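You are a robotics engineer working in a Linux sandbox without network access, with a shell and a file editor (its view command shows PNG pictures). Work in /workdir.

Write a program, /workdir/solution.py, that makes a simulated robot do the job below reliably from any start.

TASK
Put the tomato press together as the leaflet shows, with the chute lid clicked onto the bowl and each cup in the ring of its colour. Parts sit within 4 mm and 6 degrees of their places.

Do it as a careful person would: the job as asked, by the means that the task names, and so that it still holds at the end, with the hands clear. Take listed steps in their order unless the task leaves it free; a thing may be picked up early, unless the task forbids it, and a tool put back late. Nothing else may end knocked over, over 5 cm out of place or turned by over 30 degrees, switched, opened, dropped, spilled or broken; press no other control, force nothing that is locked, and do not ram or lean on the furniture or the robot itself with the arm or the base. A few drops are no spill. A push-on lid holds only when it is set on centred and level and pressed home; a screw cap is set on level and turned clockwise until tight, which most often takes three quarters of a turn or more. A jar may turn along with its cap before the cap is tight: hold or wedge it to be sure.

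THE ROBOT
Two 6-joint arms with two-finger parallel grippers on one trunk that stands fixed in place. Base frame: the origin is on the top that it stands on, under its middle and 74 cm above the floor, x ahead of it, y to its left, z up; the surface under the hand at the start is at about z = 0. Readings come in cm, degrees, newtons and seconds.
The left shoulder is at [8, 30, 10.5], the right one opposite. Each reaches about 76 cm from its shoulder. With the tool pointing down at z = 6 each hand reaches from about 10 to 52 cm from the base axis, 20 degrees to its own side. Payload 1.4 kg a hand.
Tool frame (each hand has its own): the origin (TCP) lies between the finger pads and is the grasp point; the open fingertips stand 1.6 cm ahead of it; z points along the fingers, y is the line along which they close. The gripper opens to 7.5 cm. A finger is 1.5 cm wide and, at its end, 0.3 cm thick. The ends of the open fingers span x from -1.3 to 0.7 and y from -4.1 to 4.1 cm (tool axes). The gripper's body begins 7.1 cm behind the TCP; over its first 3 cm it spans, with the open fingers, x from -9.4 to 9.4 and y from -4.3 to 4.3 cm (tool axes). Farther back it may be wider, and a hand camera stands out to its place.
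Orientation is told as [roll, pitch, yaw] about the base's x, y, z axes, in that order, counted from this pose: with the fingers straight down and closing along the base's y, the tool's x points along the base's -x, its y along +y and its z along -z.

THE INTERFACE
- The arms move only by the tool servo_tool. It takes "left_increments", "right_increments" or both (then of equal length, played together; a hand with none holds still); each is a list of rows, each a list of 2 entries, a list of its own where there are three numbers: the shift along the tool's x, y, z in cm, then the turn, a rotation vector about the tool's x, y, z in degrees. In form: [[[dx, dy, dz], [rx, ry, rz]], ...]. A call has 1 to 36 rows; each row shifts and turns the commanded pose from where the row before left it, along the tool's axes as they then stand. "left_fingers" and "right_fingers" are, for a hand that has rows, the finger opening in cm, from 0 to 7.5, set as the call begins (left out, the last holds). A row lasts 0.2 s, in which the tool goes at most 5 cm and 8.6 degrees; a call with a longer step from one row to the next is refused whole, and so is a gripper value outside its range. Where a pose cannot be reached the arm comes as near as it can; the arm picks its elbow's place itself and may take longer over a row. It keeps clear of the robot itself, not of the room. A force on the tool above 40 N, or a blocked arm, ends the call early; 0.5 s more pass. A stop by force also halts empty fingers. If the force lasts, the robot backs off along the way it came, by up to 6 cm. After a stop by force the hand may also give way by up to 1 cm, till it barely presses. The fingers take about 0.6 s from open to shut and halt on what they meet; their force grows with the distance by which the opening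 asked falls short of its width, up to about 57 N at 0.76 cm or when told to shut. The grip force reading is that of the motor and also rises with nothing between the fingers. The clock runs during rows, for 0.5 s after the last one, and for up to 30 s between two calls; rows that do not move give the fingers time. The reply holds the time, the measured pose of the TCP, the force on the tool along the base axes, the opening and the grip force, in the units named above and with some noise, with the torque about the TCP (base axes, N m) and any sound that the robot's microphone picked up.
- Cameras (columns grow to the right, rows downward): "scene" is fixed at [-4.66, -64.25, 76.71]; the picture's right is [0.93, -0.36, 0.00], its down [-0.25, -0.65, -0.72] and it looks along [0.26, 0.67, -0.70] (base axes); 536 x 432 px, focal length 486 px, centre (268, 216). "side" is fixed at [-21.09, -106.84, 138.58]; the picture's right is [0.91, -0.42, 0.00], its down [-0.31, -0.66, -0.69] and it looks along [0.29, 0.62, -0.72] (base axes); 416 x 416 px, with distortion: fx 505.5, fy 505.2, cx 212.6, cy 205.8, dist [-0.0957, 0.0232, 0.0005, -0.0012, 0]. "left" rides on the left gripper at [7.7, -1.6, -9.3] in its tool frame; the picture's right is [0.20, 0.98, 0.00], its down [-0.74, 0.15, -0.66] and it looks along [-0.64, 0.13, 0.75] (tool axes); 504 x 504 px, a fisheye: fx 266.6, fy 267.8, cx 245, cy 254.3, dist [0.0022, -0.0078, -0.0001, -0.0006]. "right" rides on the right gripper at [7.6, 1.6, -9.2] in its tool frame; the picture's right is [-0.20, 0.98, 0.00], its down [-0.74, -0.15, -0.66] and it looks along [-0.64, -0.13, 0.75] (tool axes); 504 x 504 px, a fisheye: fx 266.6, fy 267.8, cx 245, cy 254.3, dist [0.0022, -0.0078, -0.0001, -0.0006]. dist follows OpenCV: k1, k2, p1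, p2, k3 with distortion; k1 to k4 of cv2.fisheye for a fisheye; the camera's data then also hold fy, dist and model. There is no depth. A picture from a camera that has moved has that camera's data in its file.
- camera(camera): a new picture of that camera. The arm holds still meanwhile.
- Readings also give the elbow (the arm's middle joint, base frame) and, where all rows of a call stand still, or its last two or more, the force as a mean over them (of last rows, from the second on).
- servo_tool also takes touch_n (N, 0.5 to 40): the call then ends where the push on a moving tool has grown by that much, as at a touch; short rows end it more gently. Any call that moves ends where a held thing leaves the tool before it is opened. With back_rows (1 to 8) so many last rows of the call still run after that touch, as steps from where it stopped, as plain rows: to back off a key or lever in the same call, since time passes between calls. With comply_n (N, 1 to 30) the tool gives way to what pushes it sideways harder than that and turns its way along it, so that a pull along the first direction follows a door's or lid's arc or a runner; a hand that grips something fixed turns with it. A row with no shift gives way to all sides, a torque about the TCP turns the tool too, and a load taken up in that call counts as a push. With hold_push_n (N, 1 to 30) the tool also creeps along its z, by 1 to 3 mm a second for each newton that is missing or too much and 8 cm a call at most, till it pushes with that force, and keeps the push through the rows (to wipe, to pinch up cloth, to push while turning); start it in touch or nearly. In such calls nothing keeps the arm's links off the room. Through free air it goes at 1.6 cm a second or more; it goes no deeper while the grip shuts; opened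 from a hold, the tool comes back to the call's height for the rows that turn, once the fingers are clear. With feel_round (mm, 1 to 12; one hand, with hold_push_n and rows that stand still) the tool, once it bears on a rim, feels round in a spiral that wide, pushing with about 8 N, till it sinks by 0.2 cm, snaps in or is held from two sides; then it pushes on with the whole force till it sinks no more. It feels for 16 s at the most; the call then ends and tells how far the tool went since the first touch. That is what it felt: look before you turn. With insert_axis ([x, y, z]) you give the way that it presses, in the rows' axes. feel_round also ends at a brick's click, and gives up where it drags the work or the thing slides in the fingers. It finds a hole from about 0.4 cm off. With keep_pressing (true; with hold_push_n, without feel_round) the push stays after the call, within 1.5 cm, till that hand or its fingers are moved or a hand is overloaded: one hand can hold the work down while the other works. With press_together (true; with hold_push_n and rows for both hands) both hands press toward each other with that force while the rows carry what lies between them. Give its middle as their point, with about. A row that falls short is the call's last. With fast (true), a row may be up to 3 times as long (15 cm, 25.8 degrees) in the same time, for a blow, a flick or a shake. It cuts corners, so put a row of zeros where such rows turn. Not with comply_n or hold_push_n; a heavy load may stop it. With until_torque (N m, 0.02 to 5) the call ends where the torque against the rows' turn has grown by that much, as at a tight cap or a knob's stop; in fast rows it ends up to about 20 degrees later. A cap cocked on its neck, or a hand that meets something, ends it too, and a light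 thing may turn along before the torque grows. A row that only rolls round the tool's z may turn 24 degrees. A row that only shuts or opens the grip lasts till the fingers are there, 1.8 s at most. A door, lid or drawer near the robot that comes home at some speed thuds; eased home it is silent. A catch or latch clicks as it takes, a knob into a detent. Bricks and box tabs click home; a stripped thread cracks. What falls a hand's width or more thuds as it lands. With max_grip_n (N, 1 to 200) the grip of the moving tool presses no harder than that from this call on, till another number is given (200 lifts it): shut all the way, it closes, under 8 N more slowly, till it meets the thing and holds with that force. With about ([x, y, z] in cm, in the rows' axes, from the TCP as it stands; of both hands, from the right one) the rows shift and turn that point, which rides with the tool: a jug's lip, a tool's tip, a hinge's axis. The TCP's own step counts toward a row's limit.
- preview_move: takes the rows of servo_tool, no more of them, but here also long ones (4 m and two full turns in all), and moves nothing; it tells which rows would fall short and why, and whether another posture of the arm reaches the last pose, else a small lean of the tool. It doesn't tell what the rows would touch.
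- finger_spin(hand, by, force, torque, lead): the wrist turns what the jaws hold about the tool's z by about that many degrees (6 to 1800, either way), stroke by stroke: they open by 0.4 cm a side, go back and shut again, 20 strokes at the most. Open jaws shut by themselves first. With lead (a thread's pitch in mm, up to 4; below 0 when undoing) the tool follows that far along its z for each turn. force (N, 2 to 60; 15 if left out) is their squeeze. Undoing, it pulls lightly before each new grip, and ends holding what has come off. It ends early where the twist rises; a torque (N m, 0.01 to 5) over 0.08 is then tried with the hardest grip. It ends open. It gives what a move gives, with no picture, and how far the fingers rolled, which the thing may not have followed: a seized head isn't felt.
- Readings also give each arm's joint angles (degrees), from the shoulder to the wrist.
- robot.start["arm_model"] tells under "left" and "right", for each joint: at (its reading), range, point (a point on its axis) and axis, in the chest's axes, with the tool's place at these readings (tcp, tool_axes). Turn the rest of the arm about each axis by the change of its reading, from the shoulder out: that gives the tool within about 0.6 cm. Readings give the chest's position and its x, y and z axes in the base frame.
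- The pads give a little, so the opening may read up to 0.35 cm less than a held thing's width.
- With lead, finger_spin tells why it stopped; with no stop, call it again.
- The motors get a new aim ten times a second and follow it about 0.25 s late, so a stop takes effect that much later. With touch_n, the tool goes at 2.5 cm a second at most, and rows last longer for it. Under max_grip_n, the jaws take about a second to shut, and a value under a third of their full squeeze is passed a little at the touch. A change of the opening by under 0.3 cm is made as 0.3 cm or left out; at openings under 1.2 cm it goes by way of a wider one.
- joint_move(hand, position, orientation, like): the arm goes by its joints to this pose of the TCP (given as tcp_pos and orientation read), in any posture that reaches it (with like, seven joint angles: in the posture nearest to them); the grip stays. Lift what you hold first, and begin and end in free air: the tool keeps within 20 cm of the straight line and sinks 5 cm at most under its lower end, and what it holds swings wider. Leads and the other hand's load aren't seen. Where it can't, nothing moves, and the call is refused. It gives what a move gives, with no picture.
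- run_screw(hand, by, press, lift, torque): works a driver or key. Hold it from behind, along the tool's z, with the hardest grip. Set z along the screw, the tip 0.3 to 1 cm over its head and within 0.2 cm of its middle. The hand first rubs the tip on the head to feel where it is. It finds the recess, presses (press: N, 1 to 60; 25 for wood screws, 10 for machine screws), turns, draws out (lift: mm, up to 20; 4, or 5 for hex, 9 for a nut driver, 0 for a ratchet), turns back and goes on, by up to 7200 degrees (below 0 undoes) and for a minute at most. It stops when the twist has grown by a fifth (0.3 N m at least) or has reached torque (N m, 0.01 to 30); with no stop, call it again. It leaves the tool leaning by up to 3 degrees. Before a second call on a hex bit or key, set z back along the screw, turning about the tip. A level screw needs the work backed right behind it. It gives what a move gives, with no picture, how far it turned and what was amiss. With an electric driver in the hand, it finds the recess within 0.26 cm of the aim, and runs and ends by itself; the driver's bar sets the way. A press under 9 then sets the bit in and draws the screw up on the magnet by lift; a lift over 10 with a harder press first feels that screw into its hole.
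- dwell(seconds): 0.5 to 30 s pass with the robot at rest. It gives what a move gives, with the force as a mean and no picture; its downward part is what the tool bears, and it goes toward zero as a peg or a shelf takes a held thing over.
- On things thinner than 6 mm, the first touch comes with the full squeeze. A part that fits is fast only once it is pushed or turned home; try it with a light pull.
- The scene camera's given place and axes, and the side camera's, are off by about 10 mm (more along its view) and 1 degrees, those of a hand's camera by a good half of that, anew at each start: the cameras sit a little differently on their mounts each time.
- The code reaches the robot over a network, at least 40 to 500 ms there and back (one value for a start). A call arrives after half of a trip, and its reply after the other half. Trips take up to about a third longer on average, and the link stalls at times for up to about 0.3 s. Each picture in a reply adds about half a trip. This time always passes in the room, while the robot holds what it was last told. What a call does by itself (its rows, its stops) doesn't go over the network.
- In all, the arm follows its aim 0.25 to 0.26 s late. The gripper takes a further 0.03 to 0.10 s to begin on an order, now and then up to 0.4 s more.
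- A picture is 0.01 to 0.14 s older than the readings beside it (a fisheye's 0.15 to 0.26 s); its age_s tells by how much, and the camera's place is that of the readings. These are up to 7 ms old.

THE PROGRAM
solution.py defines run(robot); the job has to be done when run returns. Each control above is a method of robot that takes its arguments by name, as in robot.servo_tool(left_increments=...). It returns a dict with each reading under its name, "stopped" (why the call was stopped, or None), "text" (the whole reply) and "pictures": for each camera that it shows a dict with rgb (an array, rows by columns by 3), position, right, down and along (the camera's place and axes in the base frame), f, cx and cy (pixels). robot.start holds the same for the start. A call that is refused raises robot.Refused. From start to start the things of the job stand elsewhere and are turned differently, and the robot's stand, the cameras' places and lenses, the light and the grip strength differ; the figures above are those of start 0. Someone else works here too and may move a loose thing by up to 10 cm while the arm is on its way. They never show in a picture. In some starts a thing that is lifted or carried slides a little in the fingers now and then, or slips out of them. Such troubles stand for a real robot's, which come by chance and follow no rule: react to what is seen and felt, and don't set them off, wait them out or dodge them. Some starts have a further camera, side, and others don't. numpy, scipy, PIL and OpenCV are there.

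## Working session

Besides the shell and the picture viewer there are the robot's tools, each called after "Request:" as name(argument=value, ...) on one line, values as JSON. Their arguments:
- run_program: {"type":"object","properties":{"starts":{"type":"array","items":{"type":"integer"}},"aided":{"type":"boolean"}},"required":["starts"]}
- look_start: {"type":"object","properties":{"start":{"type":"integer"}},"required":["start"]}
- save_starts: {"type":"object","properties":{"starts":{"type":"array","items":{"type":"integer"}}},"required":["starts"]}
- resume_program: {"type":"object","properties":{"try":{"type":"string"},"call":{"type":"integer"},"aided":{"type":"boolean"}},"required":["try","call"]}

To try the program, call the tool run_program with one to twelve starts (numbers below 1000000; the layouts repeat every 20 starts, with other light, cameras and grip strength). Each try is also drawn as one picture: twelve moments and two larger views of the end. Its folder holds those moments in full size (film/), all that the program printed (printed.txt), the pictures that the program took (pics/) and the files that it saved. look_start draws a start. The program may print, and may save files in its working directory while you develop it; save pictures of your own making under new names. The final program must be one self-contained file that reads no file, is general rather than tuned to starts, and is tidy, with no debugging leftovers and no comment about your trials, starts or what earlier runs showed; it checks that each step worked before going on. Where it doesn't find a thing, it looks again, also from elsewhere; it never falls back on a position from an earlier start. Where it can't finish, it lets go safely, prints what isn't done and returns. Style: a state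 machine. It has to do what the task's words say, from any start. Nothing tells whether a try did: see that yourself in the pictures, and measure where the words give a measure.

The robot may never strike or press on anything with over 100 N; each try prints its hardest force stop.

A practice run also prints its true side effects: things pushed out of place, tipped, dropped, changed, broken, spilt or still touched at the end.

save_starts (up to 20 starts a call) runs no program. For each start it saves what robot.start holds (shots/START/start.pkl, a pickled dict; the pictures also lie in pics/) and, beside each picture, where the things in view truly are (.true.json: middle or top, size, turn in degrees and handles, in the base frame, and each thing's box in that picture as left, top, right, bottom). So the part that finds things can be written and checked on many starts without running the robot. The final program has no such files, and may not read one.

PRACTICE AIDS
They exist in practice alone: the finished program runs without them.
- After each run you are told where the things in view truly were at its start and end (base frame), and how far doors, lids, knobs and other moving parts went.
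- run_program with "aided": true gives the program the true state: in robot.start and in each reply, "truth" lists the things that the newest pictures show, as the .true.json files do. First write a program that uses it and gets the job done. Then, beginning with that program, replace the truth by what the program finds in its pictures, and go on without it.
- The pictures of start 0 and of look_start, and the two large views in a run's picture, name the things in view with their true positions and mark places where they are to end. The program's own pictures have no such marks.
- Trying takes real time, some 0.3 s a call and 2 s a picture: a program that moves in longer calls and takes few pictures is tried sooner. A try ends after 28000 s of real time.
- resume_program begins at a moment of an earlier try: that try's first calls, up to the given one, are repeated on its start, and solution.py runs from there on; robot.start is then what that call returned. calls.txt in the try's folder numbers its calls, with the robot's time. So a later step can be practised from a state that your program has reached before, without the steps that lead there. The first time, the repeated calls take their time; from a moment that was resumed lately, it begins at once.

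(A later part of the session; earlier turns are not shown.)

Request:
run_program(starts=[8,9,10,11,12,13,14,15,16,17,18,19], aided=true)

```text
start 8: the program ran to its end; ended at 642 s after 229 calls; force stops 0; side effects: none; picture: runs/027_start8/film.png
truly, at the start (base frame, cm): tomato press base middle [33.2, 18.8, 7.5], turned -86.0 degrees; green skin cup middle [25.9, -7.4, 3.9], turned 85.0 degrees; red sauce cup middle [30.6, -19.0, 3.9], turned 130.0 degrees; press bowl middle [35.8, 56.2, 3.5], turned -92.0 degrees; shaft seal middle [19.0, 40.7, 1.0], turned -38.0 degrees; wiper cage middle [36.2, 40.6, 3.6], turned -92.0 degrees; sieve basket middle [19.4, 60.5, 4.2], turned -51.0 degrees; press auger middle [10.6, -11.3, 3.7], turned -142.0 degrees; feed funnel middle [46.0, -21.7, 2.2], turned 152.0 degrees; tomato pusher middle [20.6, 47.8, 4.4], turned -92.0 degrees; chute lid middle [39.2, -4.6, 4.7], turned 149.0 degrees; press leaflet middle [59.8, 26.9, 13.3], turned -87.0 degrees; white drying tray middle [35.6, -10.6, 0.6], turned -86.0 degrees; green drying tray middle [29.4, 49.2, 0.6], turned -92.0 degrees
truly, at the end (base frame, cm): tomato press base middle [33.2, 18.8, 7.5], turned -86.0 degrees; green skin cup middle [26.4, 24.0, 4.0], turned 115.0 degrees; red sauce cup middle [27.2, 12.8, 4.0], turned 139.0 degrees; press bowl middle [35.9, 19.0, 13.1], turned -87.0 degrees; shaft seal middle [36.2, 19.0, 11.1], turned 150.0 degrees; wiper cage middle [36.1, 40.7, 3.6], turned -92.0 degrees; sieve basket middle [19.4, 60.6, 4.2], turned -51.0 degrees; press auger middle [10.6, -11.3, 3.7], turned -142.0 degrees; feed funnel middle [46.0, -21.7, 2.2], turned 152.0 degrees; tomato pusher middle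 [20.5, 48.0, 4.4], turned -92.0 degrees; chute lid middle [39.2, -4.6, 4.7], turned 149.0 degrees; press leaflet middle [59.8, 26.9, 13.3], turned -87.0 degrees; white drying tray middle [35.6, -10.6, 0.6], turned -86.0 degrees; green drying tray middle [29.4, 49.3, 0.6], turned -92.0 degrees
seal: it left the fingers over its seat
seal: it isn't to be seen on its seat
seal: it left the fingers over its seat
seal: it isn't to be seen on its seat
seal: it isn't in the fingers
seal: it isn't where it was
seal: no grip takes it from where it is to its seat
seal: it left the fingers over its seat
seal: it isn't to be seen on its seat

start 9: the program ran to its end; ended at 550 s after 181 calls; force stops 0; side effects: none; picture: runs/027_start9/film.png
truly, at the start (base frame, cm): tomato press base middle [33.2, 8.8, 7.5], turned -86.0 degrees; green skin cup middle [27.5, -10.7, 3.9], turned 22.0 degrees; red sauce cup middle [25.9, -20.6, 3.9], turned -90.0 degrees; press bowl middle [36.2, 46.1, 3.5], turned -85.0 degrees; shaft seal middle [25.7, 27.3, 1.0], turned 31.0 degrees; wiper cage middle [38.4, 30.6, 3.6], turned -85.0 degrees; sieve basket middle [20.9, 48.5, 4.2], turned -16.0 degrees; press auger middle [23.4, -31.9, 4.1], turned -58.0 degrees; feed funnel middle [36.2, -30.3, 2.2], turned 87.0 degrees; tomato pusher middle [22.0, 36.0, 4.4], turned -85.0 degrees; chute lid middle [41.2, -13.2, 4.7], turned -90.0 degrees; white drying tray middle [34.4, -20.6, 0.6], turned -90.0 degrees; green drying tray middle [30.7, 38.4, 0.6], turned -85.0 degrees; press leaflet middle [60.4, 10.5, 13.3], turned -86.0 degrees
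truly, at the end (base frame, cm): tomato press base middle [33.2, 8.8, 7.5], turned -86.0 degrees; green skin cup middle [26.5, 14.1, 4.0], turned 45.0 degrees; red sauce cup middle [27.3, 2.7, 4.0], turned -84.0 degrees; press bowl middle [35.8, 9.0, 13.1], turned -87.0 degrees; shaft seal middle [29.4, -4.6, 1.6], turned 40.0 degrees; wiper cage middle [38.4, 30.6, 3.6], turned -85.0 degrees; sieve basket middle [20.9, 48.5, 4.2], turned -16.0 degrees; press auger middle [23.4, -31.9, 4.1], turned -58.0 degrees; feed funnel middle [36.2, -30.3, 2.2], turned 87.0 degrees; tomato pusher middle [22.0, 36.0, 4.4], turned -85.0 degrees; chute lid middle [41.2, -13.2, 4.7], turned -90.0 degrees; white drying tray middle [34.4, -20.6, 0.6], turned -90.0 degrees; green drying tray middle [30.7, 38.4, 0.6], turned -85.0 degrees
seal: it left the fingers over its seat
seal: it isn't to be seen on its seat
seal: no grip takes it from where it is to its seat
seal: it left the fingers over its seat
seal: it isn't to be seen on its seat
seal: this hand can't take it as it stands
Not put in place: seal, cage, sieve, auger, lid, funnel, pusher.

start 10: the program crashed; ended at 405 s after 152 calls; force stops 0; side effects: press seal is still touched; picture: runs/027_start10/film.png
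truly, at the start (base frame, cm): tomato press base middle [38.2, -26.2, 7.5], turned -86.0 degrees; green skin cup middle [35.7, -43.9, 3.9], turned 93.0 degrees; red sauce cup middle [13.1, -59.6, 3.5], turned -35.0 degrees; press bowl middle [40.0, 11.8, 3.5], turned -84.0 degrees; shaft seal middle [30.2, -7.7, 1.0], turned 89.0 degrees; wiper cage middle [42.1, -5.1, 3.6], turned 30.0 degrees; sieve basket middle [25.0, 11.8, 4.2], turned -84.0 degrees; press auger middle [33.9, -59.1, 4.1], turned 136.0 degrees; feed funnel middle [52.3, -62.9, 2.2], turned 31.0 degrees; tomato pusher middle [23.7, -0.1, 4.4], turned -40.0 degrees; chute lid middle [46.9, -47.8, 4.7], turned -86.0 degrees; white drying tray middle [40.6, -55.6, 0.6], turned -86.0 degrees; green drying tray middle [34.6, 4.0, 0.6], turned -84.0 degrees
truly, at the end (base frame, cm): tomato press base middle [38.2, -26.2, 7.5], turned -86.0 degrees; green skin cup middle [31.5, -20.8, 4.0], turned 143.0 degrees; red sauce cup middle [32.2, -32.3, 4.0], turned 66.0 degrees; press bowl middle [40.9, -26.0, 13.1], turned -86.0 degrees; shaft seal middle [30.6, -40.3, 3.5], turned 17.0 degrees; wiper cage middle [37.5, -0.6, 3.6], turned 31.0 degrees; sieve basket middle [25.0, 11.8, 4.2], turned -84.0 degrees; press auger middle [33.9, -59.1, 4.1], turned 136.0 degrees; feed funnel middle [52.3, -62.9, 2.2], turned 31.0 degrees; tomato pusher middle [23.7, -0.1, 4.4], turned -40.0 degrees; chute lid middle [46.9, -47.8, 4.7], turned -86.0 degrees; white drying tray middle [40.6, -55.6, 0.6], turned -86.0 degrees; press leaflet middle [65.4, -24.5, 13.3], turned -86.0 degrees; green drying tray middle [34.6, 4.0, 0.6], turned -84.0 degrees
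seal: it left the fingers over its seat
seal: it isn't to be seen on its seat
seal: no grip takes it from where it is to its seat
seal: it left the fingers over its seat
seal: it isn't to be seen on its seat
seal: as it is held, it can't be set on its seat
Traceback (most recent call last):
  File "<string>", line 109, in run
  File "/workdir/src/j_job.py", line 33, in run
    state = state()
  File "<string>", line 94, in g
  File "/workdir/src/j_job.py", line 508, in set_down
    rests = [part.resting(R) for R in [rot_x(180)] * part.flat + [part.world[:3, :3]]]
                                      ~~~~~~~~~~~~~^~~~~~~~~~~
TypeError: can't multiply sequence by non-int of type 'numpy.bool'

start 11: the program ran to its end; ended at 635 s after 230 calls; force stops 0; side effects: none; picture: runs/027_start11/film.png
truly, at the start (base frame, cm): tomato press base middle [31.8, 8.9, 7.5], turned -88.0 degrees; green skin cup middle [24.1, -12.7, 3.9], turned -88.0 degrees; red sauce cup middle [24.5, -22.7, 3.9], turned -88.0 degrees; press bowl middle [37.3, 46.1, 3.5], turned -88.0 degrees; shaft seal middle [27.8, 28.1, 1.0], turned -178.0 degrees; wiper cage middle [38.7, 30.5, 3.6], turned -88.0 degrees; sieve basket middle [22.3, 47.2, 4.2], turned -88.0 degrees; press auger middle [28.4, -34.7, 4.1], turned 31.0 degrees; feed funnel middle [43.5, -33.2, 2.2], turned -50.0 degrees; tomato pusher middle [20.3, 36.7, 4.4], turned 81.0 degrees; chute lid middle [39.5, -14.7, 4.7], turned -88.0 degrees; white drying tray middle [33.0, -22.3, 0.6], turned -88.0 degrees; green drying tray middle [31.4, 38.7, 0.6], turned -88.0 degrees; press leaflet middle [60.6, 4.1, 13.3], turned -86.0 degrees
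truly, at the end (base frame, cm): tomato press base middle [31.8, 8.9, 7.5], turned -88.0 degrees; green skin cup middle [25.0, 14.4, 4.0], turned -73.0 degrees; red sauce cup middle [25.6, 3.0, 4.0], turned -103.0 degrees; press bowl middle [34.4, 8.9, 13.1], turned -87.0 degrees; shaft seal middle [34.8, 9.0, 11.1], turned 85.0 degrees; wiper cage middle [39.2, 30.5, 3.6], turned -89.0 degrees; sieve basket middle [22.4, 47.2, 4.2], turned -88.0 degrees; press auger middle [28.4, -34.7, 4.1], turned 31.0 degrees; feed funnel middle [43.5, -33.2, 2.2], turned -50.0 degrees; tomato pusher middle [20.3, 36.7, 4.4], turned 81.0 degrees; chute lid middle [39.5, -14.7, 4.7], turned -88.0 degrees; press leaflet middle [60.6, 4.1, 13.3], turned -86.0 degrees; white drying tray middle [33.0, -22.3, 0.6], turned -88.0 degrees; green drying tray middle [31.5, 38.7, 0.6], turned -88.0 degrees
seal: the fingers met it
seal: it left the fingers over its seat
seal: it isn't to be seen on its seat
seal: it isn't in the fingers
seal: it left the fingers over its seat
seal: it isn't to be seen on its seat
seal: it left the fingers over its seat
seal: it isn't to be seen on its seat
seal: no grip takes it from where it is to its seat

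start 12: the program ran to its end; ended at 522 s after 219 calls; force stops 0; side effects: none; picture: runs/027_start12/film.png
truly, at the start (base frame, cm): tomato press base middle [27.0, 18.9, 7.5], turned -87.0 degrees; green skin cup middle [29.2, -3.6, 3.9], turned -137.0 degrees; red sauce cup middle [31.8, -15.5, 3.9], turned -77.0 degrees; press bowl middle [37.6, 55.9, 3.5], turned -86.0 degrees; shaft seal middle [23.9, 40.0, 1.0], turned 170.0 degrees; wiper cage middle [35.4, 40.8, 3.6], turned -23.0 degrees; sieve basket middle [22.6, 56.5, 4.2], turned -86.0 degrees; press auger middle [29.5, -24.5, 4.1], turned -82.0 degrees; feed funnel middle [46.2, -23.6, 2.2], turned -5.0 degrees; tomato pusher middle [21.1, 47.5, 4.4], turned -78.0 degrees; chute lid middle [42.6, -7.3, 4.7], turned 5.0 degrees; white drying tray middle [36.6, -13.4, 0.6], turned -82.0 degrees; press leaflet middle [60.4, 20.6, 13.3], turned -86.0 degrees; green drying tray middle [31.9, 48.3, 0.6], turned -86.0 degrees
truly, at the end (base frame, cm): tomato press base middle [27.0, 18.9, 7.5], turned -87.0 degrees; green skin cup middle [20.2, 24.4, 4.0], turned -146.0 degrees; red sauce cup middle [20.9, 13.0, 4.0], turned -72.0 degrees; press bowl middle [29.7, 19.0, 13.1], turned -87.0 degrees; shaft seal middle [30.1, 19.1, 11.1], turned 100.0 degrees; wiper cage middle [36.9, 40.8, 3.6], turned -22.0 degrees; sieve basket middle [22.7, 56.6, 4.2], turned -86.0 degrees; press auger middle [29.5, -24.5, 4.1], turned -82.0 degrees; feed funnel middle [46.2, -23.6, 2.2], turned -5.0 degrees; tomato pusher middle [21.3, 47.5, 4.4], turned -78.0 degrees; chute lid middle [42.6, -7.3, 4.7], turned 5.0 degrees; press leaflet middle [60.4, 20.6, 13.3], turned -86.0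 degrees; green drying tray middle [32.1, 48.4, 0.6], turned -86.0 degrees; white drying tray middle [36.6, -13.4, 0.6], turned -82.0 degrees
seal: it isn't in the fingers
seal: it left the fingers over its seat
seal: it isn't to be seen on its seat
seal: it left the fingers over its seat
seal: it isn't to be seen on its seat
seal: it left the fingers over its seat
seal: it isn't to be seen on its seat
seal: the fingers met it
seal: the fingers met it
seal: the fingers met it

start 13: the program ran to its end; ended at 534 s after 193 calls; force stops 0; side effects: none; picture: runs/027_start13/film.png
truly, at the start (base frame, cm): tomato press base middle [32.0, 8.5, 7.5], turned -87.0 degrees; green skin cup middle [24.1, -13.2, 3.9], turned -81.0 degrees; red sauce cup middle [25.7, -23.1, 3.9], turned -81.0 degrees; press bowl middle [36.4, 48.3, 3.5], turned -87.0 degrees; shaft seal middle [22.4, 30.3, 1.0], turned -87.0 degrees; wiper cage middle [33.2, 30.8, 3.6], turned -123.0 degrees; sieve basket middle [21.0, 52.0, 4.2], turned -2.0 degrees; press auger middle [25.1, -35.5, 4.1], turned -171.0 degrees; feed funnel middle [38.6, -28.3, 2.2], turned -65.0 degrees; tomato pusher middle [20.3, 37.6, 4.4], turned 137.0 degrees; chute lid middle [39.7, -13.4, 4.7], turned -81.0 degrees; white drying tray middle [34.1, -21.8, 0.6], turned -81.0 degrees; green drying tray middle [30.7, 40.8, 0.6], turned -87.0 degrees; press leaflet middle [60.1, 15.8, 13.3], turned -90.0 degrees
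truly, at the end (base frame, cm): tomato press base middle [32.0, 8.5, 7.5], turned -87.0 degrees; green skin cup middle [25.4, 13.8, 4.0], turned -66.0 degrees; red sauce cup middle [25.9, 2.5, 4.0], turned -93.0 degrees; press bowl middle [34.5, 8.6, 13.1], turned -88.0 degrees; shaft seal middle [35.0, 8.6, 11.1], turned -85.0 degrees; wiper cage middle [33.2, 30.8, 3.6], turned -123.0 degrees; sieve basket middle [21.0, 52.0, 4.2], turned -2.0 degrees; press auger middle [25.1, -35.5, 4.1], turned -171.0 degrees; feed funnel middle [38.6, -28.3, 2.2], turned -65.0 degrees; tomato pusher middle [20.3, 37.6, 4.4], turned 137.0 degrees; chute lid middle [39.7, -13.4, 4.7], turned -81.0 degrees; press leaflet middle [60.1, 15.8, 13.3], turned -90.0 degrees; white drying tray middle [34.1, -21.8, 0.6], turned -81.0 degrees; green drying tray middle [30.7, 40.8, 0.6], turned -87.0 degrees
seal: it left the fingers over its seat
seal: it isn't to be seen on its seat
seal: it left the fingers over its seat
seal: it isn't to be seen on its seat
seal: it isn't in the fingers
seal: it left the fingers over its seat
seal: it isn't to be seen on its seat
seal: no grip takes it from where it is to its seat

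start 14: the program ran to its end; ended at 698 s after 251 calls; force stops 0; side effects: none; picture: runs/027_start14/film.png
truly, at the start (base frame, cm): tomato press base middle [33.9, -21.2, 7.5], turned -87.0 degrees; green skin cup middle [24.7, -45.6, 3.9], turned -76.0 degrees; red sauce cup middle [30.1, -64.8, 3.9], turned -64.0 degrees; press bowl middle [38.1, 16.4, 3.5], turned -89.0 degrees; shaft seal middle [28.6, 0.2, 1.0], turned 30.0 degrees; wiper cage middle [39.2, 0.8, 3.6], turned -89.0 degrees; sieve basket middle [23.1, 17.8, 4.2], turned -89.0 degrees; press auger middle [7.4, -59.5, 3.7], turned 38.0 degrees; feed funnel middle [41.9, -57.5, 2.2], turned -83.0 degrees; tomato pusher middle [19.8, 7.6, 4.4], turned 166.0 degrees; chute lid middle [40.1, -44.5, 4.7], turned -76.0 degrees; white drying tray middle [35.3, -53.3, 0.6], turned -76.0 degrees; green drying tray middle [32.1, 9.1, 0.6], turned -89.0 degrees
truly, at the end (base frame, cm): tomato press base middle [33.9, -21.2, 7.5], turned -87.0 degrees; green skin cup middle [27.3, -15.8, 4.0], turned 7.0 degrees; red sauce cup middle [27.8, -27.2, 4.0], turned 24.0 degrees; press bowl middle [36.4, -21.2, 13.1], turned -87.0 degrees; shaft seal middle [36.9, -21.1, 11.1], turned -12.0 degrees; wiper cage middle [39.5, 1.2, 3.6], turned -89.0 degrees; sieve basket middle [23.2, 17.8, 4.2], turned -89.0 degrees; press auger middle [7.4, -59.5, 3.7], turned 38.0 degrees; feed funnel middle [41.9, -57.5, 2.2], turned -83.0 degrees; tomato pusher middle [19.8, 7.6, 4.4], turned 166.0 degrees; chute lid middle [40.1, -44.5, 4.7], turned -76.0 degrees; press leaflet middle [59.4, -20.3, 13.3], turned -91.0 degrees; green drying tray middle [32.1, 9.1, 0.6], turned -89.0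 degrees; white drying tray middle [35.3, -53.3, 0.6], turned -76.0 degrees
seal: it left the fingers over its seat
seal: it isn't to be seen on its seat
seal: it left the fingers over its seat
seal: it isn't to be seen on its seat
seal: the fingers met it
seal: the fingers met it
seal: the fingers met it
seal: the fingers met it
seal: it doesn't go onto its seat
seal: it slid in the fingers
seal: it left the fingers over its seat
seal: it isn't to be seen on its seat

start 15: the program crashed; ended at 359 s after 136 calls; force stops 0; side effects: none; picture: runs/027_start15/film.png
truly, at the start (base frame, cm): tomato press base middle [33.2, 18.8, 7.5], turned -86.0 degrees; green skin cup middle [25.7, -1.4, 3.9], turned -141.0 degrees; red sauce cup middle [17.9, -15.3, 3.5], turned 68.0 degrees; press bowl middle [37.2, 57.0, 3.5], turned -86.0 degrees; shaft seal middle [23.4, 36.0, 1.0], turned -50.0 degrees; wiper cage middle [41.2, 40.6, 3.6], turned 173.0 degrees; sieve basket middle [22.1, 57.6, 4.2], turned -86.0 degrees; press auger middle [28.7, -16.2, 4.1], turned 75.0 degrees; feed funnel middle [40.0, -21.2, 2.2], turned -92.0 degrees; tomato pusher middle [24.6, 46.7, 4.4], turned -84.0 degrees; chute lid middle [42.5, -3.4, 4.7], turned -82.0 degrees; white drying tray middle [36.8, -11.7, 0.6], turned -82.0 degrees; press leaflet middle [60.4, 20.5, 13.3], turned -86.0 degrees; green drying tray middle [31.5, 49.4, 0.6], turned -86.0 degrees
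truly, at the end (base frame, cm): tomato press base middle [33.2, 18.8, 7.5], turned -86.0 degrees; green skin cup middle [26.6, 24.1, 4.0], turned -107.0 degrees; red sauce cup middle [27.3, 12.7, 4.0], turned 157.0 degrees; press bowl middle [35.8, 19.0, 13.1], turned -87.0 degrees; shaft seal middle [28.3, 33.4, 1.7], turned -35.0 degrees; wiper cage middle [41.2, 40.6, 3.6], turned 173.0 degrees; sieve basket middle [22.1, 57.6, 4.2], turned -86.0 degrees; press auger middle [28.7, -16.2, 4.1], turned 75.0 degrees; feed funnel middle [40.0, -21.2, 2.2], turned -92.0 degrees; tomato pusher middle [24.6, 46.7, 4.4], turned -84.0 degrees; chute lid middle [42.5, -3.4, 4.7], turned -82.0 degrees; press leaflet middle [60.4, 20.5, 13.3], turned -86.0 degrees; green drying tray middle [31.5, 49.4, 0.6], turned -86.0 degrees; white drying tray middle [36.8, -11.7, 0.6], turned -82.0 degrees
seal: it left the fingers over its seat
seal: it isn't to be seen on its seat
seal: it left the fingers over its seat
seal: it isn't to be seen on its seat
seal: it slid in the fingers
seal: as it is held, it can't be set on its seat
Traceback (most recent call last):
  File "<string>", line 109, in run
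  File "/workdir/src/j_job.py", line 33, in run
    state = state()
  File "<string>", line 94, in g
  File "/workdir/src/j_job.py", line 508, in set_down
    rests = [part.resting(R) for R in [rot_x(180)] * part.flat + [part.world[:3, :3]]]
                                      ~~~~~~~~~~~~~^~~~~~~~~~~
TypeError: can't multiply sequence by non-int of type 'numpy.bool'

start 16: the program ran to its end; ended at 762 s after 265 calls; force stops 0; side effects: none; picture: runs/027_start16/film.png
truly, at the start (base frame, cm): tomato press base middle [38.2, -26.2, 7.5], turned -86.0 degrees; green skin cup middle [35.3, -46.2, 3.9], turned 172.0 degrees; red sauce cup middle [12.5, -56.9, 3.5], turned 176.0 degrees; press bowl middle [43.1, 13.3, 3.6], turned -131.0 degrees; shaft seal middle [35.1, -8.8, 1.0], turned 90.0 degrees; wiper cage middle [44.4, -4.6, 3.6], turned -86.0 degrees; sieve basket middle [27.6, 11.5, 4.2], turned -86.0 degrees; press auger middle [33.2, -69.3, 4.1], turned -10.0 degrees; feed funnel middle [45.0, -66.0, 2.2], turned 86.0 degrees; tomato pusher middle [27.9, -8.7, 4.4], turned 48.0 degrees; chute lid middle [47.5, -48.7, 4.7], turned -85.0 degrees; green drying tray middle [36.9, 3.3, 0.6], turned -86.0 degrees; white drying tray middle [41.4, -56.7, 0.6], turned -85.0 degrees
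truly, at the end (base frame, cm): tomato press base middle [38.2, -26.2, 7.5], turned -86.0 degrees; green skin cup middle [31.6, -20.8, 4.0], turned -157.0 degrees; red sauce cup middle [32.1, -32.4, 4.0], turned -84.0 degrees; press bowl middle [40.8, -26.0, 13.1], turned -86.0 degrees; shaft seal middle [41.2, -25.9, 11.1], turned -10.0 degrees; wiper cage middle [44.4, -4.6, 3.6], turned -86.0 degrees; sieve basket middle [27.6, 11.5, 4.2], turned -86.0 degrees; press auger middle [33.2, -69.3, 4.1], turned -10.0 degrees; feed funnel middle [45.0, -66.0, 2.2], turned 86.0 degrees; tomato pusher middle [27.9, -8.7, 4.4], turned 48.0 degrees; chute lid middle [47.5, -48.7, 4.7], turned -85.0 degrees; press leaflet middle [65.2, -25.9, 13.3], turned -90.0 degrees; green drying tray middle [36.9, 3.3, 0.6], turned -86.0 degrees; white drying tray middle [41.4, -56.7, 0.6], turned -85.0 degrees
bowl: no grip takes it from where it is to its seat
seal: it left the fingers over its seat
seal: it isn't to be seen on its seat
seal: no grip takes it from where it is to its seat
seal: it left the fingers over its seat
seal: it isn't to be seen on its seat
seal: it left the fingers over its seat
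seal: it isn't to be seen on its seat

start 17: the program crashed; ended at 444 s after 160 calls; force stops 0; side effects: none; picture: runs/027_start17/film.png
truly, at the start (base frame, cm): tomato press base middle [35.4, 13.9, 7.5], turned -89.0 degrees; green skin cup middle [26.0, -4.6, 3.9], turned 27.0 degrees; red sauce cup middle [26.5, -22.7, 3.9], turned 179.0 degrees; press bowl middle [37.9, 52.4, 3.5], turned -84.0 degrees; shaft seal middle [28.6, 30.3, 1.0], turned -107.0 degrees; wiper cage middle [39.4, 35.4, 3.6], turned -86.0 degrees; sieve basket middle [20.8, 53.7, 4.2], turned -26.0 degrees; press auger middle [17.5, -20.9, 3.7], turned -87.0 degrees; feed funnel middle [41.2, -24.2, 2.2], turned -137.0 degrees; tomato pusher middle [23.2, 41.2, 4.4], turned -86.0 degrees; chute lid middle [41.9, -7.8, 4.7], turned -86.0 degrees; white drying tray middle [35.6, -15.6, 0.6], turned -86.0 degrees; green drying tray middle [31.9, 43.3, 0.6], turned -86.0 degrees; press leaflet middle [60.6, 16.1, 13.3], turned -87.0 degrees
truly, at the end (base frame, cm): tomato press base middle [35.4, 13.9, 7.5], turned -89.0 degrees; green skin cup middle [29.0, 19.5, 4.0], turned 64.0 degrees; red sauce cup middle [29.1, 8.1, 4.0], turned -148.0 degrees; press bowl middle [37.9, 13.9, 13.1], turned -89.0 degrees; shaft seal middle [30.3, 29.4, 1.5], turned -32.0 degrees; wiper cage middle [39.4, 35.4, 3.6], turned -86.0 degrees; sieve basket middle [20.8, 53.7, 4.2], turned -26.0 degrees; press auger middle [17.5, -20.9, 3.7], turned -87.0 degrees; feed funnel middle [41.2, -24.2, 2.2], turned -137.0 degrees; tomato pusher middle [23.2, 41.2, 4.4], turned -86.0 degrees; chute lid middle [41.9, -7.8, 4.7], turned -86.0 degrees; press leaflet middle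 [60.6, 16.1, 13.3], turned -87.0 degrees; green drying tray middle [31.9, 43.3, 0.6], turned -86.0 degrees; white drying tray middle [35.6, -15.6, 0.6], turned -86.0 degrees
red cup: it isn't where it was
seal: it left the fingers over its seat
seal: it isn't to be seen on its seat
seal: it left the fingers over its seat
seal: it isn't to be seen on its seat
seal: it doesn't go onto its seat
seal: as it is held, it can't be set on its seat
Traceback (most recent call last):
  File "<string>", line 109, in run
  File "/workdir/src/j_job.py", line 33, in run
    state = state()
  File "<string>", line 94, in g
  File "/workdir/src/j_job.py", line 508, in set_down
    rests = [part.resting(R) for R in [rot_x(180)] * part.flat + [part.world[:3, :3]]]
                                      ~~~~~~~~~~~~~^~~~~~~~~~~
TypeError: can't multiply sequence by non-int of type 'numpy.bool'

start 18: the program ran to its end; ended at 573 s after 240 calls; force stops 1, the hardest at 44 N; side effects: none; picture: runs/027_start18/film.png
truly, at the start (base frame, cm): tomato press base middle [33.3, 18.6, 7.5], turned -87.0 degrees; green skin cup middle [26.9, -1.4, 3.9], turned -104.0 degrees; red sauce cup middle [27.0, -13.2, 3.9], turned -85.0 degrees; press bowl middle [35.3, 55.8, 3.5], turned -8.0 degrees; shaft seal middle [22.2, 38.0, 1.0], turned -88.0 degrees; wiper cage middle [32.8, 39.8, 3.6], turned 101.0 degrees; sieve basket middle [21.6, 56.8, 4.2], turned -88.0 degrees; press auger middle [8.7, -9.0, 3.7], turned -107.0 degrees; feed funnel middle [40.9, -23.1, 2.2], turned -162.0 degrees; tomato pusher middle [21.9, 46.4, 4.4], turned -88.0 degrees; chute lid middle [41.6, -4.4, 4.7], turned -85.0 degrees; green drying tray middle [30.7, 48.3, 0.6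], turned -88.0 degrees; white drying tray middle [35.5, -12.4, 0.6], turned -85.0 degrees
truly, at the end (base frame, cm): tomato press base middle [33.3, 18.6, 7.5], turned -87.0 degrees; green skin cup middle [26.7, 24.0, 4.0], turned -81.0 degrees; red sauce cup middle [27.1, 12.4, 4.0], turned -94.0 degrees; press bowl middle [35.9, 18.7, 13.1], turned -87.0 degrees; shaft seal middle [36.2, 18.7, 11.1], turned -72.0 degrees; wiper cage middle [34.8, 39.9, 3.6], turned 103.0 degrees; sieve basket middle [21.8, 56.8, 4.2], turned -88.0 degrees; press auger middle [8.7, -9.0, 3.7], turned -107.0 degrees; feed funnel middle [40.9, -23.1, 2.2], turned -162.0 degrees; tomato pusher middle [22.1, 46.4, 4.4], turned -88.0 degrees; chute lid middle [41.6, -4.4, 4.7], turned -85.0 degrees; press leaflet middle [58.6, 30.6, 13.3], turned -87.0 degrees; green drying tray middle [30.9, 48.3, 0.6], turned -88.0 degrees; white drying tray middle [35.5, -12.4, 0.6], turned -85.0 degrees
seal: it left the fingers over its seat
seal: it isn't to be seen on its seat
seal: the fingers met it
seal: the fingers met it
seal: the arm was stopped: stopped in row 8 (left hand): the force on the tool passed its limit at 44 N (the readings are from after the stop); the commanded pose is now the measured one
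seal: the fingers met it
seal: it left the fingers over its seat
seal: it isn't to be seen on its seat
seal: the fingers met it
seal: it left the fingers over its seat
seal: it isn't to be seen on its seat
seal: it isn't in the fingers

start 19: the program crashed; ended at 519 s after 196 calls; force stops 0; side effects: press seal is still touched; picture: runs/027_start19/film.png
truly, at the start (base frame, cm): tomato press base middle [33.2, 8.8, 7.5], turned -86.0 degrees; green skin cup middle [26.2, -15.4, 3.9], turned -83.0 degrees; red sauce cup middle [30.4, -30.6, 3.9], turned 72.0 degrees; press bowl middle [37.6, 45.9, 3.5], turned -86.0 degrees; shaft seal middle [28.4, 25.3, 1.0], turned -175.0 degrees; wiper cage middle [39.4, 30.4, 3.6], turned -86.0 degrees; sieve basket middle [21.3, 49.1, 4.2], turned -111.0 degrees; press auger middle [16.2, -27.7, 3.7], turned -110.0 degrees; feed funnel middle [43.6, -31.1, 2.2], turned -83.0 degrees; tomato pusher middle [23.2, 36.2, 4.4], turned -86.0 degrees; chute lid middle [41.7, -16.0, 4.7], turned -83.0 degrees; white drying tray middle [35.9, -24.2, 0.6], turned -83.0 degrees; green drying tray middle [31.9, 38.3, 0.6], turned -86.0 degrees; press leaflet middle [59.3, 8.9, 13.3], turned -90.0 degrees
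truly, at the end (base frame, cm): tomato press base middle [33.2, 8.8, 7.5], turned -86.0 degrees; green skin cup middle [26.5, 14.1, 4.0], turned -71.0 degrees; red sauce cup middle [27.3, 2.7, 4.0], turned 95.0 degrees; press bowl middle [35.7, 9.0, 13.1], turned -87.0 degrees; shaft seal middle [28.5, 24.8, 2.6], turned -163.0 degrees; wiper cage middle [39.4, 30.4, 3.6], turned -86.0 degrees; sieve basket middle [21.3, 49.1, 4.2], turned -111.0 degrees; press auger middle [16.2, -27.7, 3.7], turned -110.0 degrees; feed funnel middle [43.6, -31.1, 2.2], turned -83.0 degrees; tomato pusher middle [23.2, 36.1, 4.4], turned -86.0 degrees; chute lid middle [41.7, -16.0, 4.7], turned -83.0 degrees; green drying tray middle [31.9, 38.3, 0.6], turned -86.0 degrees; white drying tray middle [35.9, -24.2, 0.6], turned -83.0 degrees; press leaflet middle [59.3, 8.9, 13.3], turned -90.0 degrees
bowl: the arm was stopped: stopped in row 6 (left hand): the held thing left the tool; the commanded pose is now the measured one
bowl: it isn't in the fingers
seal: it left the fingers over its seat
seal: it isn't to be seen on its seat
seal: it doesn't go onto its seat
seal: it left the fingers over its seat
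seal: it isn't to be seen on its seat
seal: it left the fingers over its seat
seal: it isn't to be seen on its seat
seal: as it is held, it can't be set on its seat
Traceback (most recent call last):
  File "<string>", line 109, in run
  File "/workdir/src/j_job.py", line 33, in run
    state = state()
  File "<string>", line 94, in g
  File "/workdir/src/j_job.py", line 508, in set_down
    rests = [part.resting(R) for R in [rot_x(180)] * part.flat + [part.world[:3, :3]]]
                                      ~~~~~~~~~~~~~^~~~~~~~~~~
TypeError: can't multiply sequence by non-int of type 'numpy.bool'
```

```bash
cd /workdir && grep -n "flat" src/*.py | cut -c1-200; for s in 9; do echo "=== $s"; awk '/DROPPED/{n++} n>=2' runs/027_start$s/log.txt | cut -c1-170 | head -80; done
```

```text
src/b_shapes.py:151:    """A round bar with flat ends, along a line of closely set points."""
src/c_vision.py:103:        self.ids = np.flatnonzero(there)
src/f_belief.py:134:        self.flat = self.small and self.height < 2
src/g_scene.py:50:    """Poses, each with its spread, in which a flat ring may lie at the largest patches of its colour."""
src/g_scene.py:98:            k = np.flatnonzero(there)
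src/g_scene.py:232:        if thing.flat and (fallen or thing.pose is not None):
src/g_scene.py:259:                         swarm=600 if bonus or thing.flat else 2500, turns=turns)
src/g_scene.py:261:            enough = (fit.score - NO_FIT) * fit.count > (9 if share > 0.6 or thing.flat and fallen else 55)
src/h_arm.py:88:        for k in np.flatnonzero(np.abs(causes[:, 1]) == 1):
src/j_job.py:146:        """Finds a flat thing anew from close above, where it shows how it lies."""
src/j_job.py:305:        if self.part.flat and tilt_of(self.part.world) > 120:
src/j_job.py:321:            elif thing.flat and norm((thing.world - self.arm.camera)[:3, 3]) > CLOSE:
src/j_job.py:479:        self.part.astray = self.part.flat
src/j_job.py:508:        rests = [part.resting(R) for R in [rot_x(180)] * part.flat + [part.world[:3, :3]]]
=== 9
DROPPED at row 11 of 23 29.30 -1.19 18.89
    move#153 l n9 err 0.07 -0.14 0.02 dq 0.7 F [-0.9, 0.3, 2.5] w 4.01
  look40#154 l False seal 0.23/98 d0.07 a0.2 MISS; green cup 0.73/51 d0.14 a0.3; red cup 0.61/96 d0.27 a0.1; base 0.73/191 d0.10 a0.4; bowl 0.68/280 d0.07 a0.1
     inhand 0.07 -0.01 -0.08 0.80 0.92 0.22 | off seat 0.22 -0.11 7.11 tilt 0.0 yaw 90.1
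     truth 13.10 -7.73 1.60 [-0.7, 3.9] tilt 145 yaw 126.0 | est 0.22 -0.11 18.11 yaw 90
  plan left tilt 14 drop 0.3 cost 13.1
lost #154 seal 973s
!! seal: it left the fingers over its seat
release #154 seal 973s
    fingers 5.24 -> 5.21 0.1
    move#156 l n4 err 0.03 -0.09 0.01 dq 0.7 F [-4.6, 3.7, -4.1] w 5.21 push 0.0
check #156 seal 977s
  look41#157 l False seal 0.25/78 d0.24 a1.0 MISS; green cup 0.57/39 d0.07 a0.0; red cup 0.61/88 d0.14 a0.1; base 0.75/173 d0.17 a0.1; bowl 0.68/283 d0.08 a0.1
     off seat -0.00 0.00 -0.00 tilt 0.0 yaw 90.1
     truth 13.10 -7.73 1.60 [-0.7, 3.9] tilt 145 yaw 126.0 | est -0.00 0.00 11.00 yaw 90
    move#158 l n6 err 0.30 -0.13 0.15 dq 0.6 F [-5.8, 5.4, -5.8] w 5.21
  look42#159 l False seal 0.30/61 d0.62 a1.3 MISS; base 0.67/51 d0.09 a0.1; bowl 0.87/156 d0.05 a0.2
     off seat 0.00 0.00 -0.00 tilt 0.0 yaw 90.1
     truth 13.10 -7.73 1.60 [-0.7, 3.9] tilt 145 yaw 126.0 | est -0.00 0.00 11.00 yaw 90
!! seal: it isn't to be seen on its seat
seek #159 seal 993s
    find seal {'fallen': True} False 
    move#160 l n16 err -0.19 0.11 -0.11 dq 0.6 F [-0.2, -3.0, 3.2] w 5.21
    find auger  False 
  look43#161 l None green cup 0.72/73 d0.13 a0.2; red cup 0.73/60 d0.04 a0.2; base 0.68/207 d0.06 a0.2; bowl 0.64/110 d0.05 a0.1; funnel 0.70/58 d0.11 a0.1; lid 0.63/67 d
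     truth 13.10 -7.73 1.60 [-0.7, 3.9] tilt 145 yaw 126.0 | est -0.06 0.01 11.01 yaw 90
    find seal {'fallen': True} False 
    move#162 l n8 err 0.10 -0.02 -0.06 dq 0.9 F [-1.0, -1.8, -1.4] w 5.21
  look44#163 l None green cup 0.67/75 d0.12 a0.2; red cup 0.73/61 d0.05 a0.1; base 0.67/210 d0.06 a0.2; bowl 0.60/124 d0.05 a0.1; lid 0.71/76 d0.07 a0.0; sieve 0.78/77 d0
     truth 13.10 -7.73 1.60 [-0.7, 3.9] tilt 145 yaw 126.0 | est -0.07 0.01 11.02 yaw 90
    find seal {'fallen': True} False 
    move#164 l n14 err 0.15 -0.19 -0.02 dq 0.9 F [1.1, 0.8, -1.0] w 5.21
    find auger  False 
  look45#165 l None green cup 0.72/72 d0.14 a0.1; red cup 0.71/58 d0.07 a0.3; base 0.67/202 d0.09 a0.1; bowl 0.65/90 d0.01 a0.1; funnel 0.58/34 d0.15 a0.1; lid 0.69/74 d0
     truth 13.10 -7.73 1.60 [-0.7, 3.9] tilt 145 yaw 126.0 | est -0.07 0.00 11.02 yaw 90
    find seal {'fallen': True} False 
    move#166 l n29 err -0.06 -0.40 -0.12 dq 0.8 F [1.9, -1.0, 2.7] w 5.21
  look46#167 l None base 0.68/34 d0.13 a0.1; sieve 0.72/147 d0.15 a0.1; cage 0.70/225 d0.04 a0.1; pusher 0.76/81 d0.07 a0.1; green tray 0.65/241 d0.09 a0.3
     truth 13.10 -7.73 1.60 [-0.7, 3.9] tilt 145 yaw 126.0 | est -0.08 0.00 11.02 yaw 90
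    find seal {'fallen': True} False 
    move#168 l n8 err 0.03 0.15 -0.01 dq 1.0 F [-4.8, -0.4, -3.7] w 5.21
  look47#169 l None base 0.64/35 d0.40 a0.4; sieve 0.75/174 d0.25 a0.2; cage 0.74/262 d0.24 a0.2; pusher 0.82/39 d0.05 a0.1; green tray 0.54/234 d0.19 a0.1
     truth 13.10 -7.73 1.60 [-0.7, 3.9] tilt 145 yaw 126.0 | est -0.05 0.00 11.03 yaw 90
    find seal {'fallen': True} False 
    move#170 l n12 err -0.04 0.09 -0.00 dq 0.3 F [0.7, 0.5, -1.8] w 5.21
  look48#171 l False seal 0.15/14 d0.51 a0.4 MISS; green cup 0.72/91 d0.09 a0.1; red cup 0.69/56 d0.10 a0.1; base 0.74/255 d0.11 a0.1; bowl 0.69/198 d0.04 a0.2; lid 0.69/
     truth 13.10 -7.73 1.60 [-0.7, 3.9] tilt 145 yaw 126.0 | est -0.05 0.01 11.02 yaw 90
    find seal {'fallen': True} False 
    move#172 l n12 err 0.41 -0.14 0.10 dq 1.0 F [3.4, -3.3, 2.6] w 5.21
  look49#173 l None green cup 0.59/90 d0.09 a0.1; red cup 0.69/76 d0.08 a0.2; base 0.75/264 d0.10 a0.1; bowl 0.63/179 d0.02 a0.1; funnel 0.63/71 d0.03 a0.1; lid 0.62/89 d
     truth 13.10 -7.73 1.60 [-0.7, 3.9] tilt 145 yaw 126.0 | est -0.05 0.01 11.03 yaw 90
    find seal {'fallen': True} True 29.85 -6.35 -0.23 tilt 124
    move#175 l n40 err 0.16 -0.40 0.05 dq 0.8 F [0.9, -0.2, 0.7] w 5.21
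    move#176 r n23 err 0.08 0.01 0.11 dq 0.2 F [-3.3, -4.3, -1.0] w 5.21
  look50#177 r True seal 0.84/22 d1.18 a10.1; seal 0.82/112 d3.03 a33.9; red cup 0.90/59 d0.24 a0.2; base 0.85/131 d0.12 a0.2; lid 0.79/126 d0.08 a0.1; auger 0.59/86 d0.0
     truth 13.10 -7.73 1.60 [-0.7, 3.9] tilt 145 yaw 126.0 | est 13.13 -7.73 1.39 yaw -150
    find seal {'fallen': True} True 29.17 -4.66 1.91 tilt 144
choose #177 seal 1154s
  plan left tilt 14 drop 0.3 cost 13.1
turn_over #177 seal 1154s
reach #177 seal aside 1160s
    move#178 r n32 err 0.03 0.13 -0.05 dq 0.4 F [3.6, 1.5, 1.2] w 5.51
  look51#179 r True seal 0.81/111 d0.16 a25.4; seal 0.77/74 d0.25 a1.7; green cup 0.73/29 d0.33 a0.7; red cup 0.76/72 d0.01 a0.1; base 0.85/234 d0.05 a0.3; bowl 0.72/41 d
     truth 13.10 -7.73 1.60 [-0.7, 3.9] tilt 145 yaw 126.0 | est 13.09 -7.64 1.54 yaw -176
!! seal: this hand can't take it as it stands
choose #179 seal aside 1183s
turn_over #179 seal 1183s
give_up #179 seal 1188s
finish #179  1188s
    move#180 r n14 err 0.04 -0.14 -0.03 dq 0.6 F [2.2, -0.8, -3.0] w 5.51
    find cage  False 
  look52#181 r None green cup 0.77/25 d0.17 a0.2; red cup 0.76/48 d0.19 a0.2; base 0.64/151 d0.11 a0.2; bowl 0.71/88 d0.02 a0.2; funnel 0.67/124 d0.09 a0.1; lid 0.75/109 
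report #181  1207s
!! Not put in place: seal, cage, sieve, auger, lid, funnel, pusher.
end 1207s {'servo_tool': 648, 'nservo_tool': 125, 'rows': 1222, 'joint_move': 4, 'njoint_move': 2, 'camera': 120, 'ncamera': 54} cpu 187
```

```bash
cd /workdir && for s in 10 15; do echo "=== $s"; tail -n 48 runs/027_start$s/log.txt | cut -c1-150 ; done
```

```text
=== 10
     truth 13.51 -11.96 1.60 [-0.3, 3.5] tilt 31 yaw 102.0 | est -0.00 0.00 11.00 yaw 130
    move#137 r n4 err -0.04 -0.01 0.19 dq 0.7 F [1.4, 0.8, -0.5] w 5.29
  look38#138 r False seal 0.28/55 d0.23 a0.7 MISS; base 0.82/67 d0.22 a0.3; bowl 0.80/206 d0.06 a0.1
     off seat -0.00 0.00 -0.00 tilt 0.0 yaw 129.9
     truth 13.51 -11.96 1.60 [-0.3, 3.5] tilt 31 yaw 102.0 | est -0.00 -0.00 11.00 yaw 130
!! seal: it isn't to be seen on its seat
seek #138 seal 889s
    find seal {'fallen': True} False 
    move#139 r n12 err 0.01 0.05 0.10 dq 0.4 F [1.7, 1.5, 2.9] w 5.29
  look39#140 r None green cup 0.75/76 d0.13 a0.2; red cup 0.76/76 d0.11 a0.2; base 0.81/240 d0.07 a0.1; bowl 0.68/131 d0.05 a0.2; funnel 0.74/71 d0.05
     truth 13.51 -11.96 1.60 [-0.3, 3.5] tilt 31 yaw 102.0 | est 0.01 0.03 11.01 yaw 130
    find seal {'fallen': True} True 31.81 -41.92 0.46 tilt 31
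    move#141 r n24 err -0.10 -0.17 -0.07 dq 0.5 F [0.6, -0.3, 2.4] w 5.29
  look40#142 r True seal 0.87/59 d0.42 a11.0; seal 0.76/121 d0.64 a1.8; red cup 0.96/78 d0.13 a0.6; base 0.85/112 d0.15 a0.2; lid 0.78/77 d0.03 a0.1; 
     truth 13.51 -11.96 1.60 [-0.3, 3.5] tilt 31 yaw 102.0 | est 13.59 -11.81 1.41 yaw 158
    find seal {'fallen': True} True 31.43 -41.73 0.86 tilt 32
choose #142 seal 960s
  plan right tilt 14 drop 0.5 cost 15.8
reach #142 seal 961s
    move#144 r n43 err 0.01 -0.05 -0.12 dq 0.5 F [0.6, -0.9, 2.1] w 5.59
  look41#145 r True seal 0.77/121 d0.34 a25.8; seal 0.84/81 d0.33 a0.8; green cup 0.80/17 d0.15 a0.3; red cup 0.81/76 d0.10 a0.3; base 0.81/160 d0.13 
     truth 13.51 -11.96 1.60 [-0.3, 3.5] tilt 31 yaw 102.0 | est 13.49 -11.83 1.53 yaw -132
  plan right tilt 14 drop 0.5 cost 16.5
grasp #145 seal 986s
    move#146 r n4 err 0.05 0.09 0.04 dq 0.3 F [-0.5, -1.4, 2.1] w 5.59
  look42#147 r True seal 0.82/81 d0.07 a0.3; green cup 0.74/18 d0.10 a0.1; red cup 0.88/79 d0.05 a0.2; base 0.83/129 d0.11 a0.1; bowl 0.56/37 d0.03 a0
     truth 13.51 -11.96 1.60 [-0.3, 3.5] tilt 31 yaw 102.0 | est 13.48 -11.83 1.55 yaw -132
    move#148 r n2 err 0.02 -0.05 0.19 dq 0.3 F [1.7, -0.3, 0.5] w 5.59
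    move#149 r n4 err -0.01 -0.03 -0.11 dq 0.2 F [0.3, -0.1, 4.0] w 5.59 push 0.0
    fingers 4.00 -> 4.03 1.5
    move#151 r n5 err -0.13 0.02 -0.15 dq 0.3 F [1.2, 0.4, -3.2] w 4.0
  look43#152 r True seal 0.80/74 d0.43 a2.2; red cup 0.87/64 d0.01 a0.3; base 0.74/130 d0.17 a0.3; bowl 0.56/27 d0.04 a0.1; lid 0.87/86 d0.08 a0.1
     inhand -0.17 0.20 0.28 23.76 22.87 -0.24 | off seat 13.89 -11.49 -7.47 tilt 33.4 yaw -130.9
     truth 13.54 -11.57 3.50 [1.4, 5.5] tilt 33 yaw 103.0 | est 13.55 -11.48 3.43 yaw -131
carry #152 seal 1010s
!! seal: as it is held, it can't be set on its seat
  plan right tilt 14 drop 0.5 cost 16.5
set_down #152 seal 1010s
!! CRASH Traceback (most recent call last):
  File "<string>", line 109, in run
  File "/workdir/src/j_job.py", line 33, in run
    state = state()
  File "<string>", line 94, in g
  File "/workdir/src/j_job.py", line 508, in set_down
    rests = [part.resting(R) for R in [rot_x(180)] * part.flat + [part.world[:3, :3]]]
                                      ~~~~~~~~~~~~~^~~~~~~~~~~
TypeError: can't multiply sequence by non-int of type 'numpy.bool'

=== 15
     truth -13.45 -6.17 1.30 [-0.2, 2.7] tilt 19 yaw 20.0 | est -0.00 -0.00 11.00 yaw 30
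    find seal {'fallen': True} True 29.51 31.78 0.75 tilt 20
    move#121 l n22 err -0.08 0.06 -0.01 dq 0.4 F [-1.4, 0.0, 1.6] w 5.21
  look34#122 l True seal 0.80/57 d0.74 a10.5; seal 0.84/114 d0.17 a0.9; green cup 0.94/129 d0.18 a0.4; base 0.86/125 d0.12 a0.5; bowl 0.71/71 d0.11 a0
     truth -13.45 -6.17 1.30 [-0.2, 2.7] tilt 19 yaw 20.0 | est -13.48 -6.29 1.13 yaw 13
    find seal {'fallen': True} True 29.59 31.83 0.57 tilt 18
choose #122 seal 774s
  plan left tilt 18 drop 0.5 cost 15.4
reach #122 seal 775s
    move#124 l n43 err 0.03 0.11 0.04 dq 0.2 F [0.5, -0.5, 1.6] w 5.51
  look35#125 l True seal 0.86/110 d0.22 a18.4; seal 0.84/87 d0.15 a0.4; green cup 0.80/58 d0.17 a0.4; red cup 0.77/40 d0.17 a0.2; base 0.82/187 d0.09 
     truth -13.45 -6.17 1.30 [-0.2, 2.7] tilt 19 yaw 20.0 | est -13.44 -6.33 1.22 yaw 86
  plan left tilt 18 drop 0.3 cost 15.4
grasp #125 seal 797s
    move#126 l n4 err 0.01 -0.21 0.08 dq 0.6 F [0.8, 2.1, 1.2] w 5.51
  look36#127 l True seal 0.83/85 d0.05 a0.3; green cup 0.83/56 d0.10 a0.4; red cup 0.78/25 d0.03 a0.1; base 0.85/157 d0.08 a0.1; cage 0.75/247 d0.06 a
     truth -13.45 -6.17 1.30 [-0.2, 2.7] tilt 19 yaw 20.0 | est -13.44 -6.34 1.25 yaw 86
    move#128 l n3 err -0.07 0.01 0.02 dq 0.3 F [0.8, -0.4, 2.9] w 5.51
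    move#129 l n4 err 0.02 0.01 -0.11 dq 0.4 F [1.0, -0.4, 3.0] w 5.51 push 0.0
    fingers 4.00 -> 4.03 0.9
    move#131 l n5 err -0.17 -0.05 -0.20 dq 0.5 F [0.4, -1.5, -3.3] w 4.03
  look37#132 l True seal 0.72/72 d0.09 a0.8; green cup 0.79/54 d0.07 a0.1; base 0.82/143 d0.13 a0.1; cage 0.74/238 d0.09 a0.1
     inhand -0.01 0.19 0.21 19.53 1.94 0.61 | off seat -13.61 -6.40 -7.97 tilt 19.4 yaw 86.2
     truth -13.46 -6.27 3.00 [1.6, 4.5] tilt 19 yaw 20.0 | est -13.41 -6.39 3.00 yaw 86
carry #132 seal 819s
    move#133 l n7 err -0.00 -0.10 0.07 dq 0.3 F [-0.4, 0.0, -3.0] w 4.03
    move#134 l n3 err 0.05 0.15 0.04 dq 0.3 F [-1.0, -0.7, -2.1] w 6.01
DROPPED at row 7 of 34 28.23 33.83 9.03
    move#135 l n24 err 0.15 -0.07 0.00 dq 0.6 F [0.3, 0.7, 3.1] w 4.03
  look38#136 l True seal 0.61/69 d0.88 a16.5; red cup 0.69/56 d0.11 a0.2; base 0.73/109 d0.18 a0.2; bowl 0.73/246 d0.05 a0.2
     inhand -0.03 0.65 -0.53 36.01 1.50 1.94 | off seat -0.04 -0.15 6.09 tilt 16.0 yaw 151.3
     truth -14.91 -6.87 1.70 [-0.6, 4.1] tilt 36 yaw 51.0 | est 0.04 -0.01 17.07 yaw 151
!! seal: it slid in the fingers
  plan left tilt 18 drop 1.1 cost 15.4
carry #136 seal 845s
!! seal: as it is held, it can't be set on its seat
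  plan left tilt 18 drop 1.1 cost 15.4
set_down #136 seal 845s
!! CRASH Traceback (most recent call last):
  File "<string>", line 109, in run
  File "/workdir/src/j_job.py", line 33, in run
    state = state()
  File "<string>", line 94, in g
  File "/workdir/src/j_job.py", line 508, in set_down
    rests = [part.resting(R) for R in [rot_x(180)] * part.flat + [part.world[:3, :3]]]
                                      ~~~~~~~~~~~~~^~~~~~~~~~~
TypeError: can't multiply sequence by non-int of type 'numpy.bool'
```

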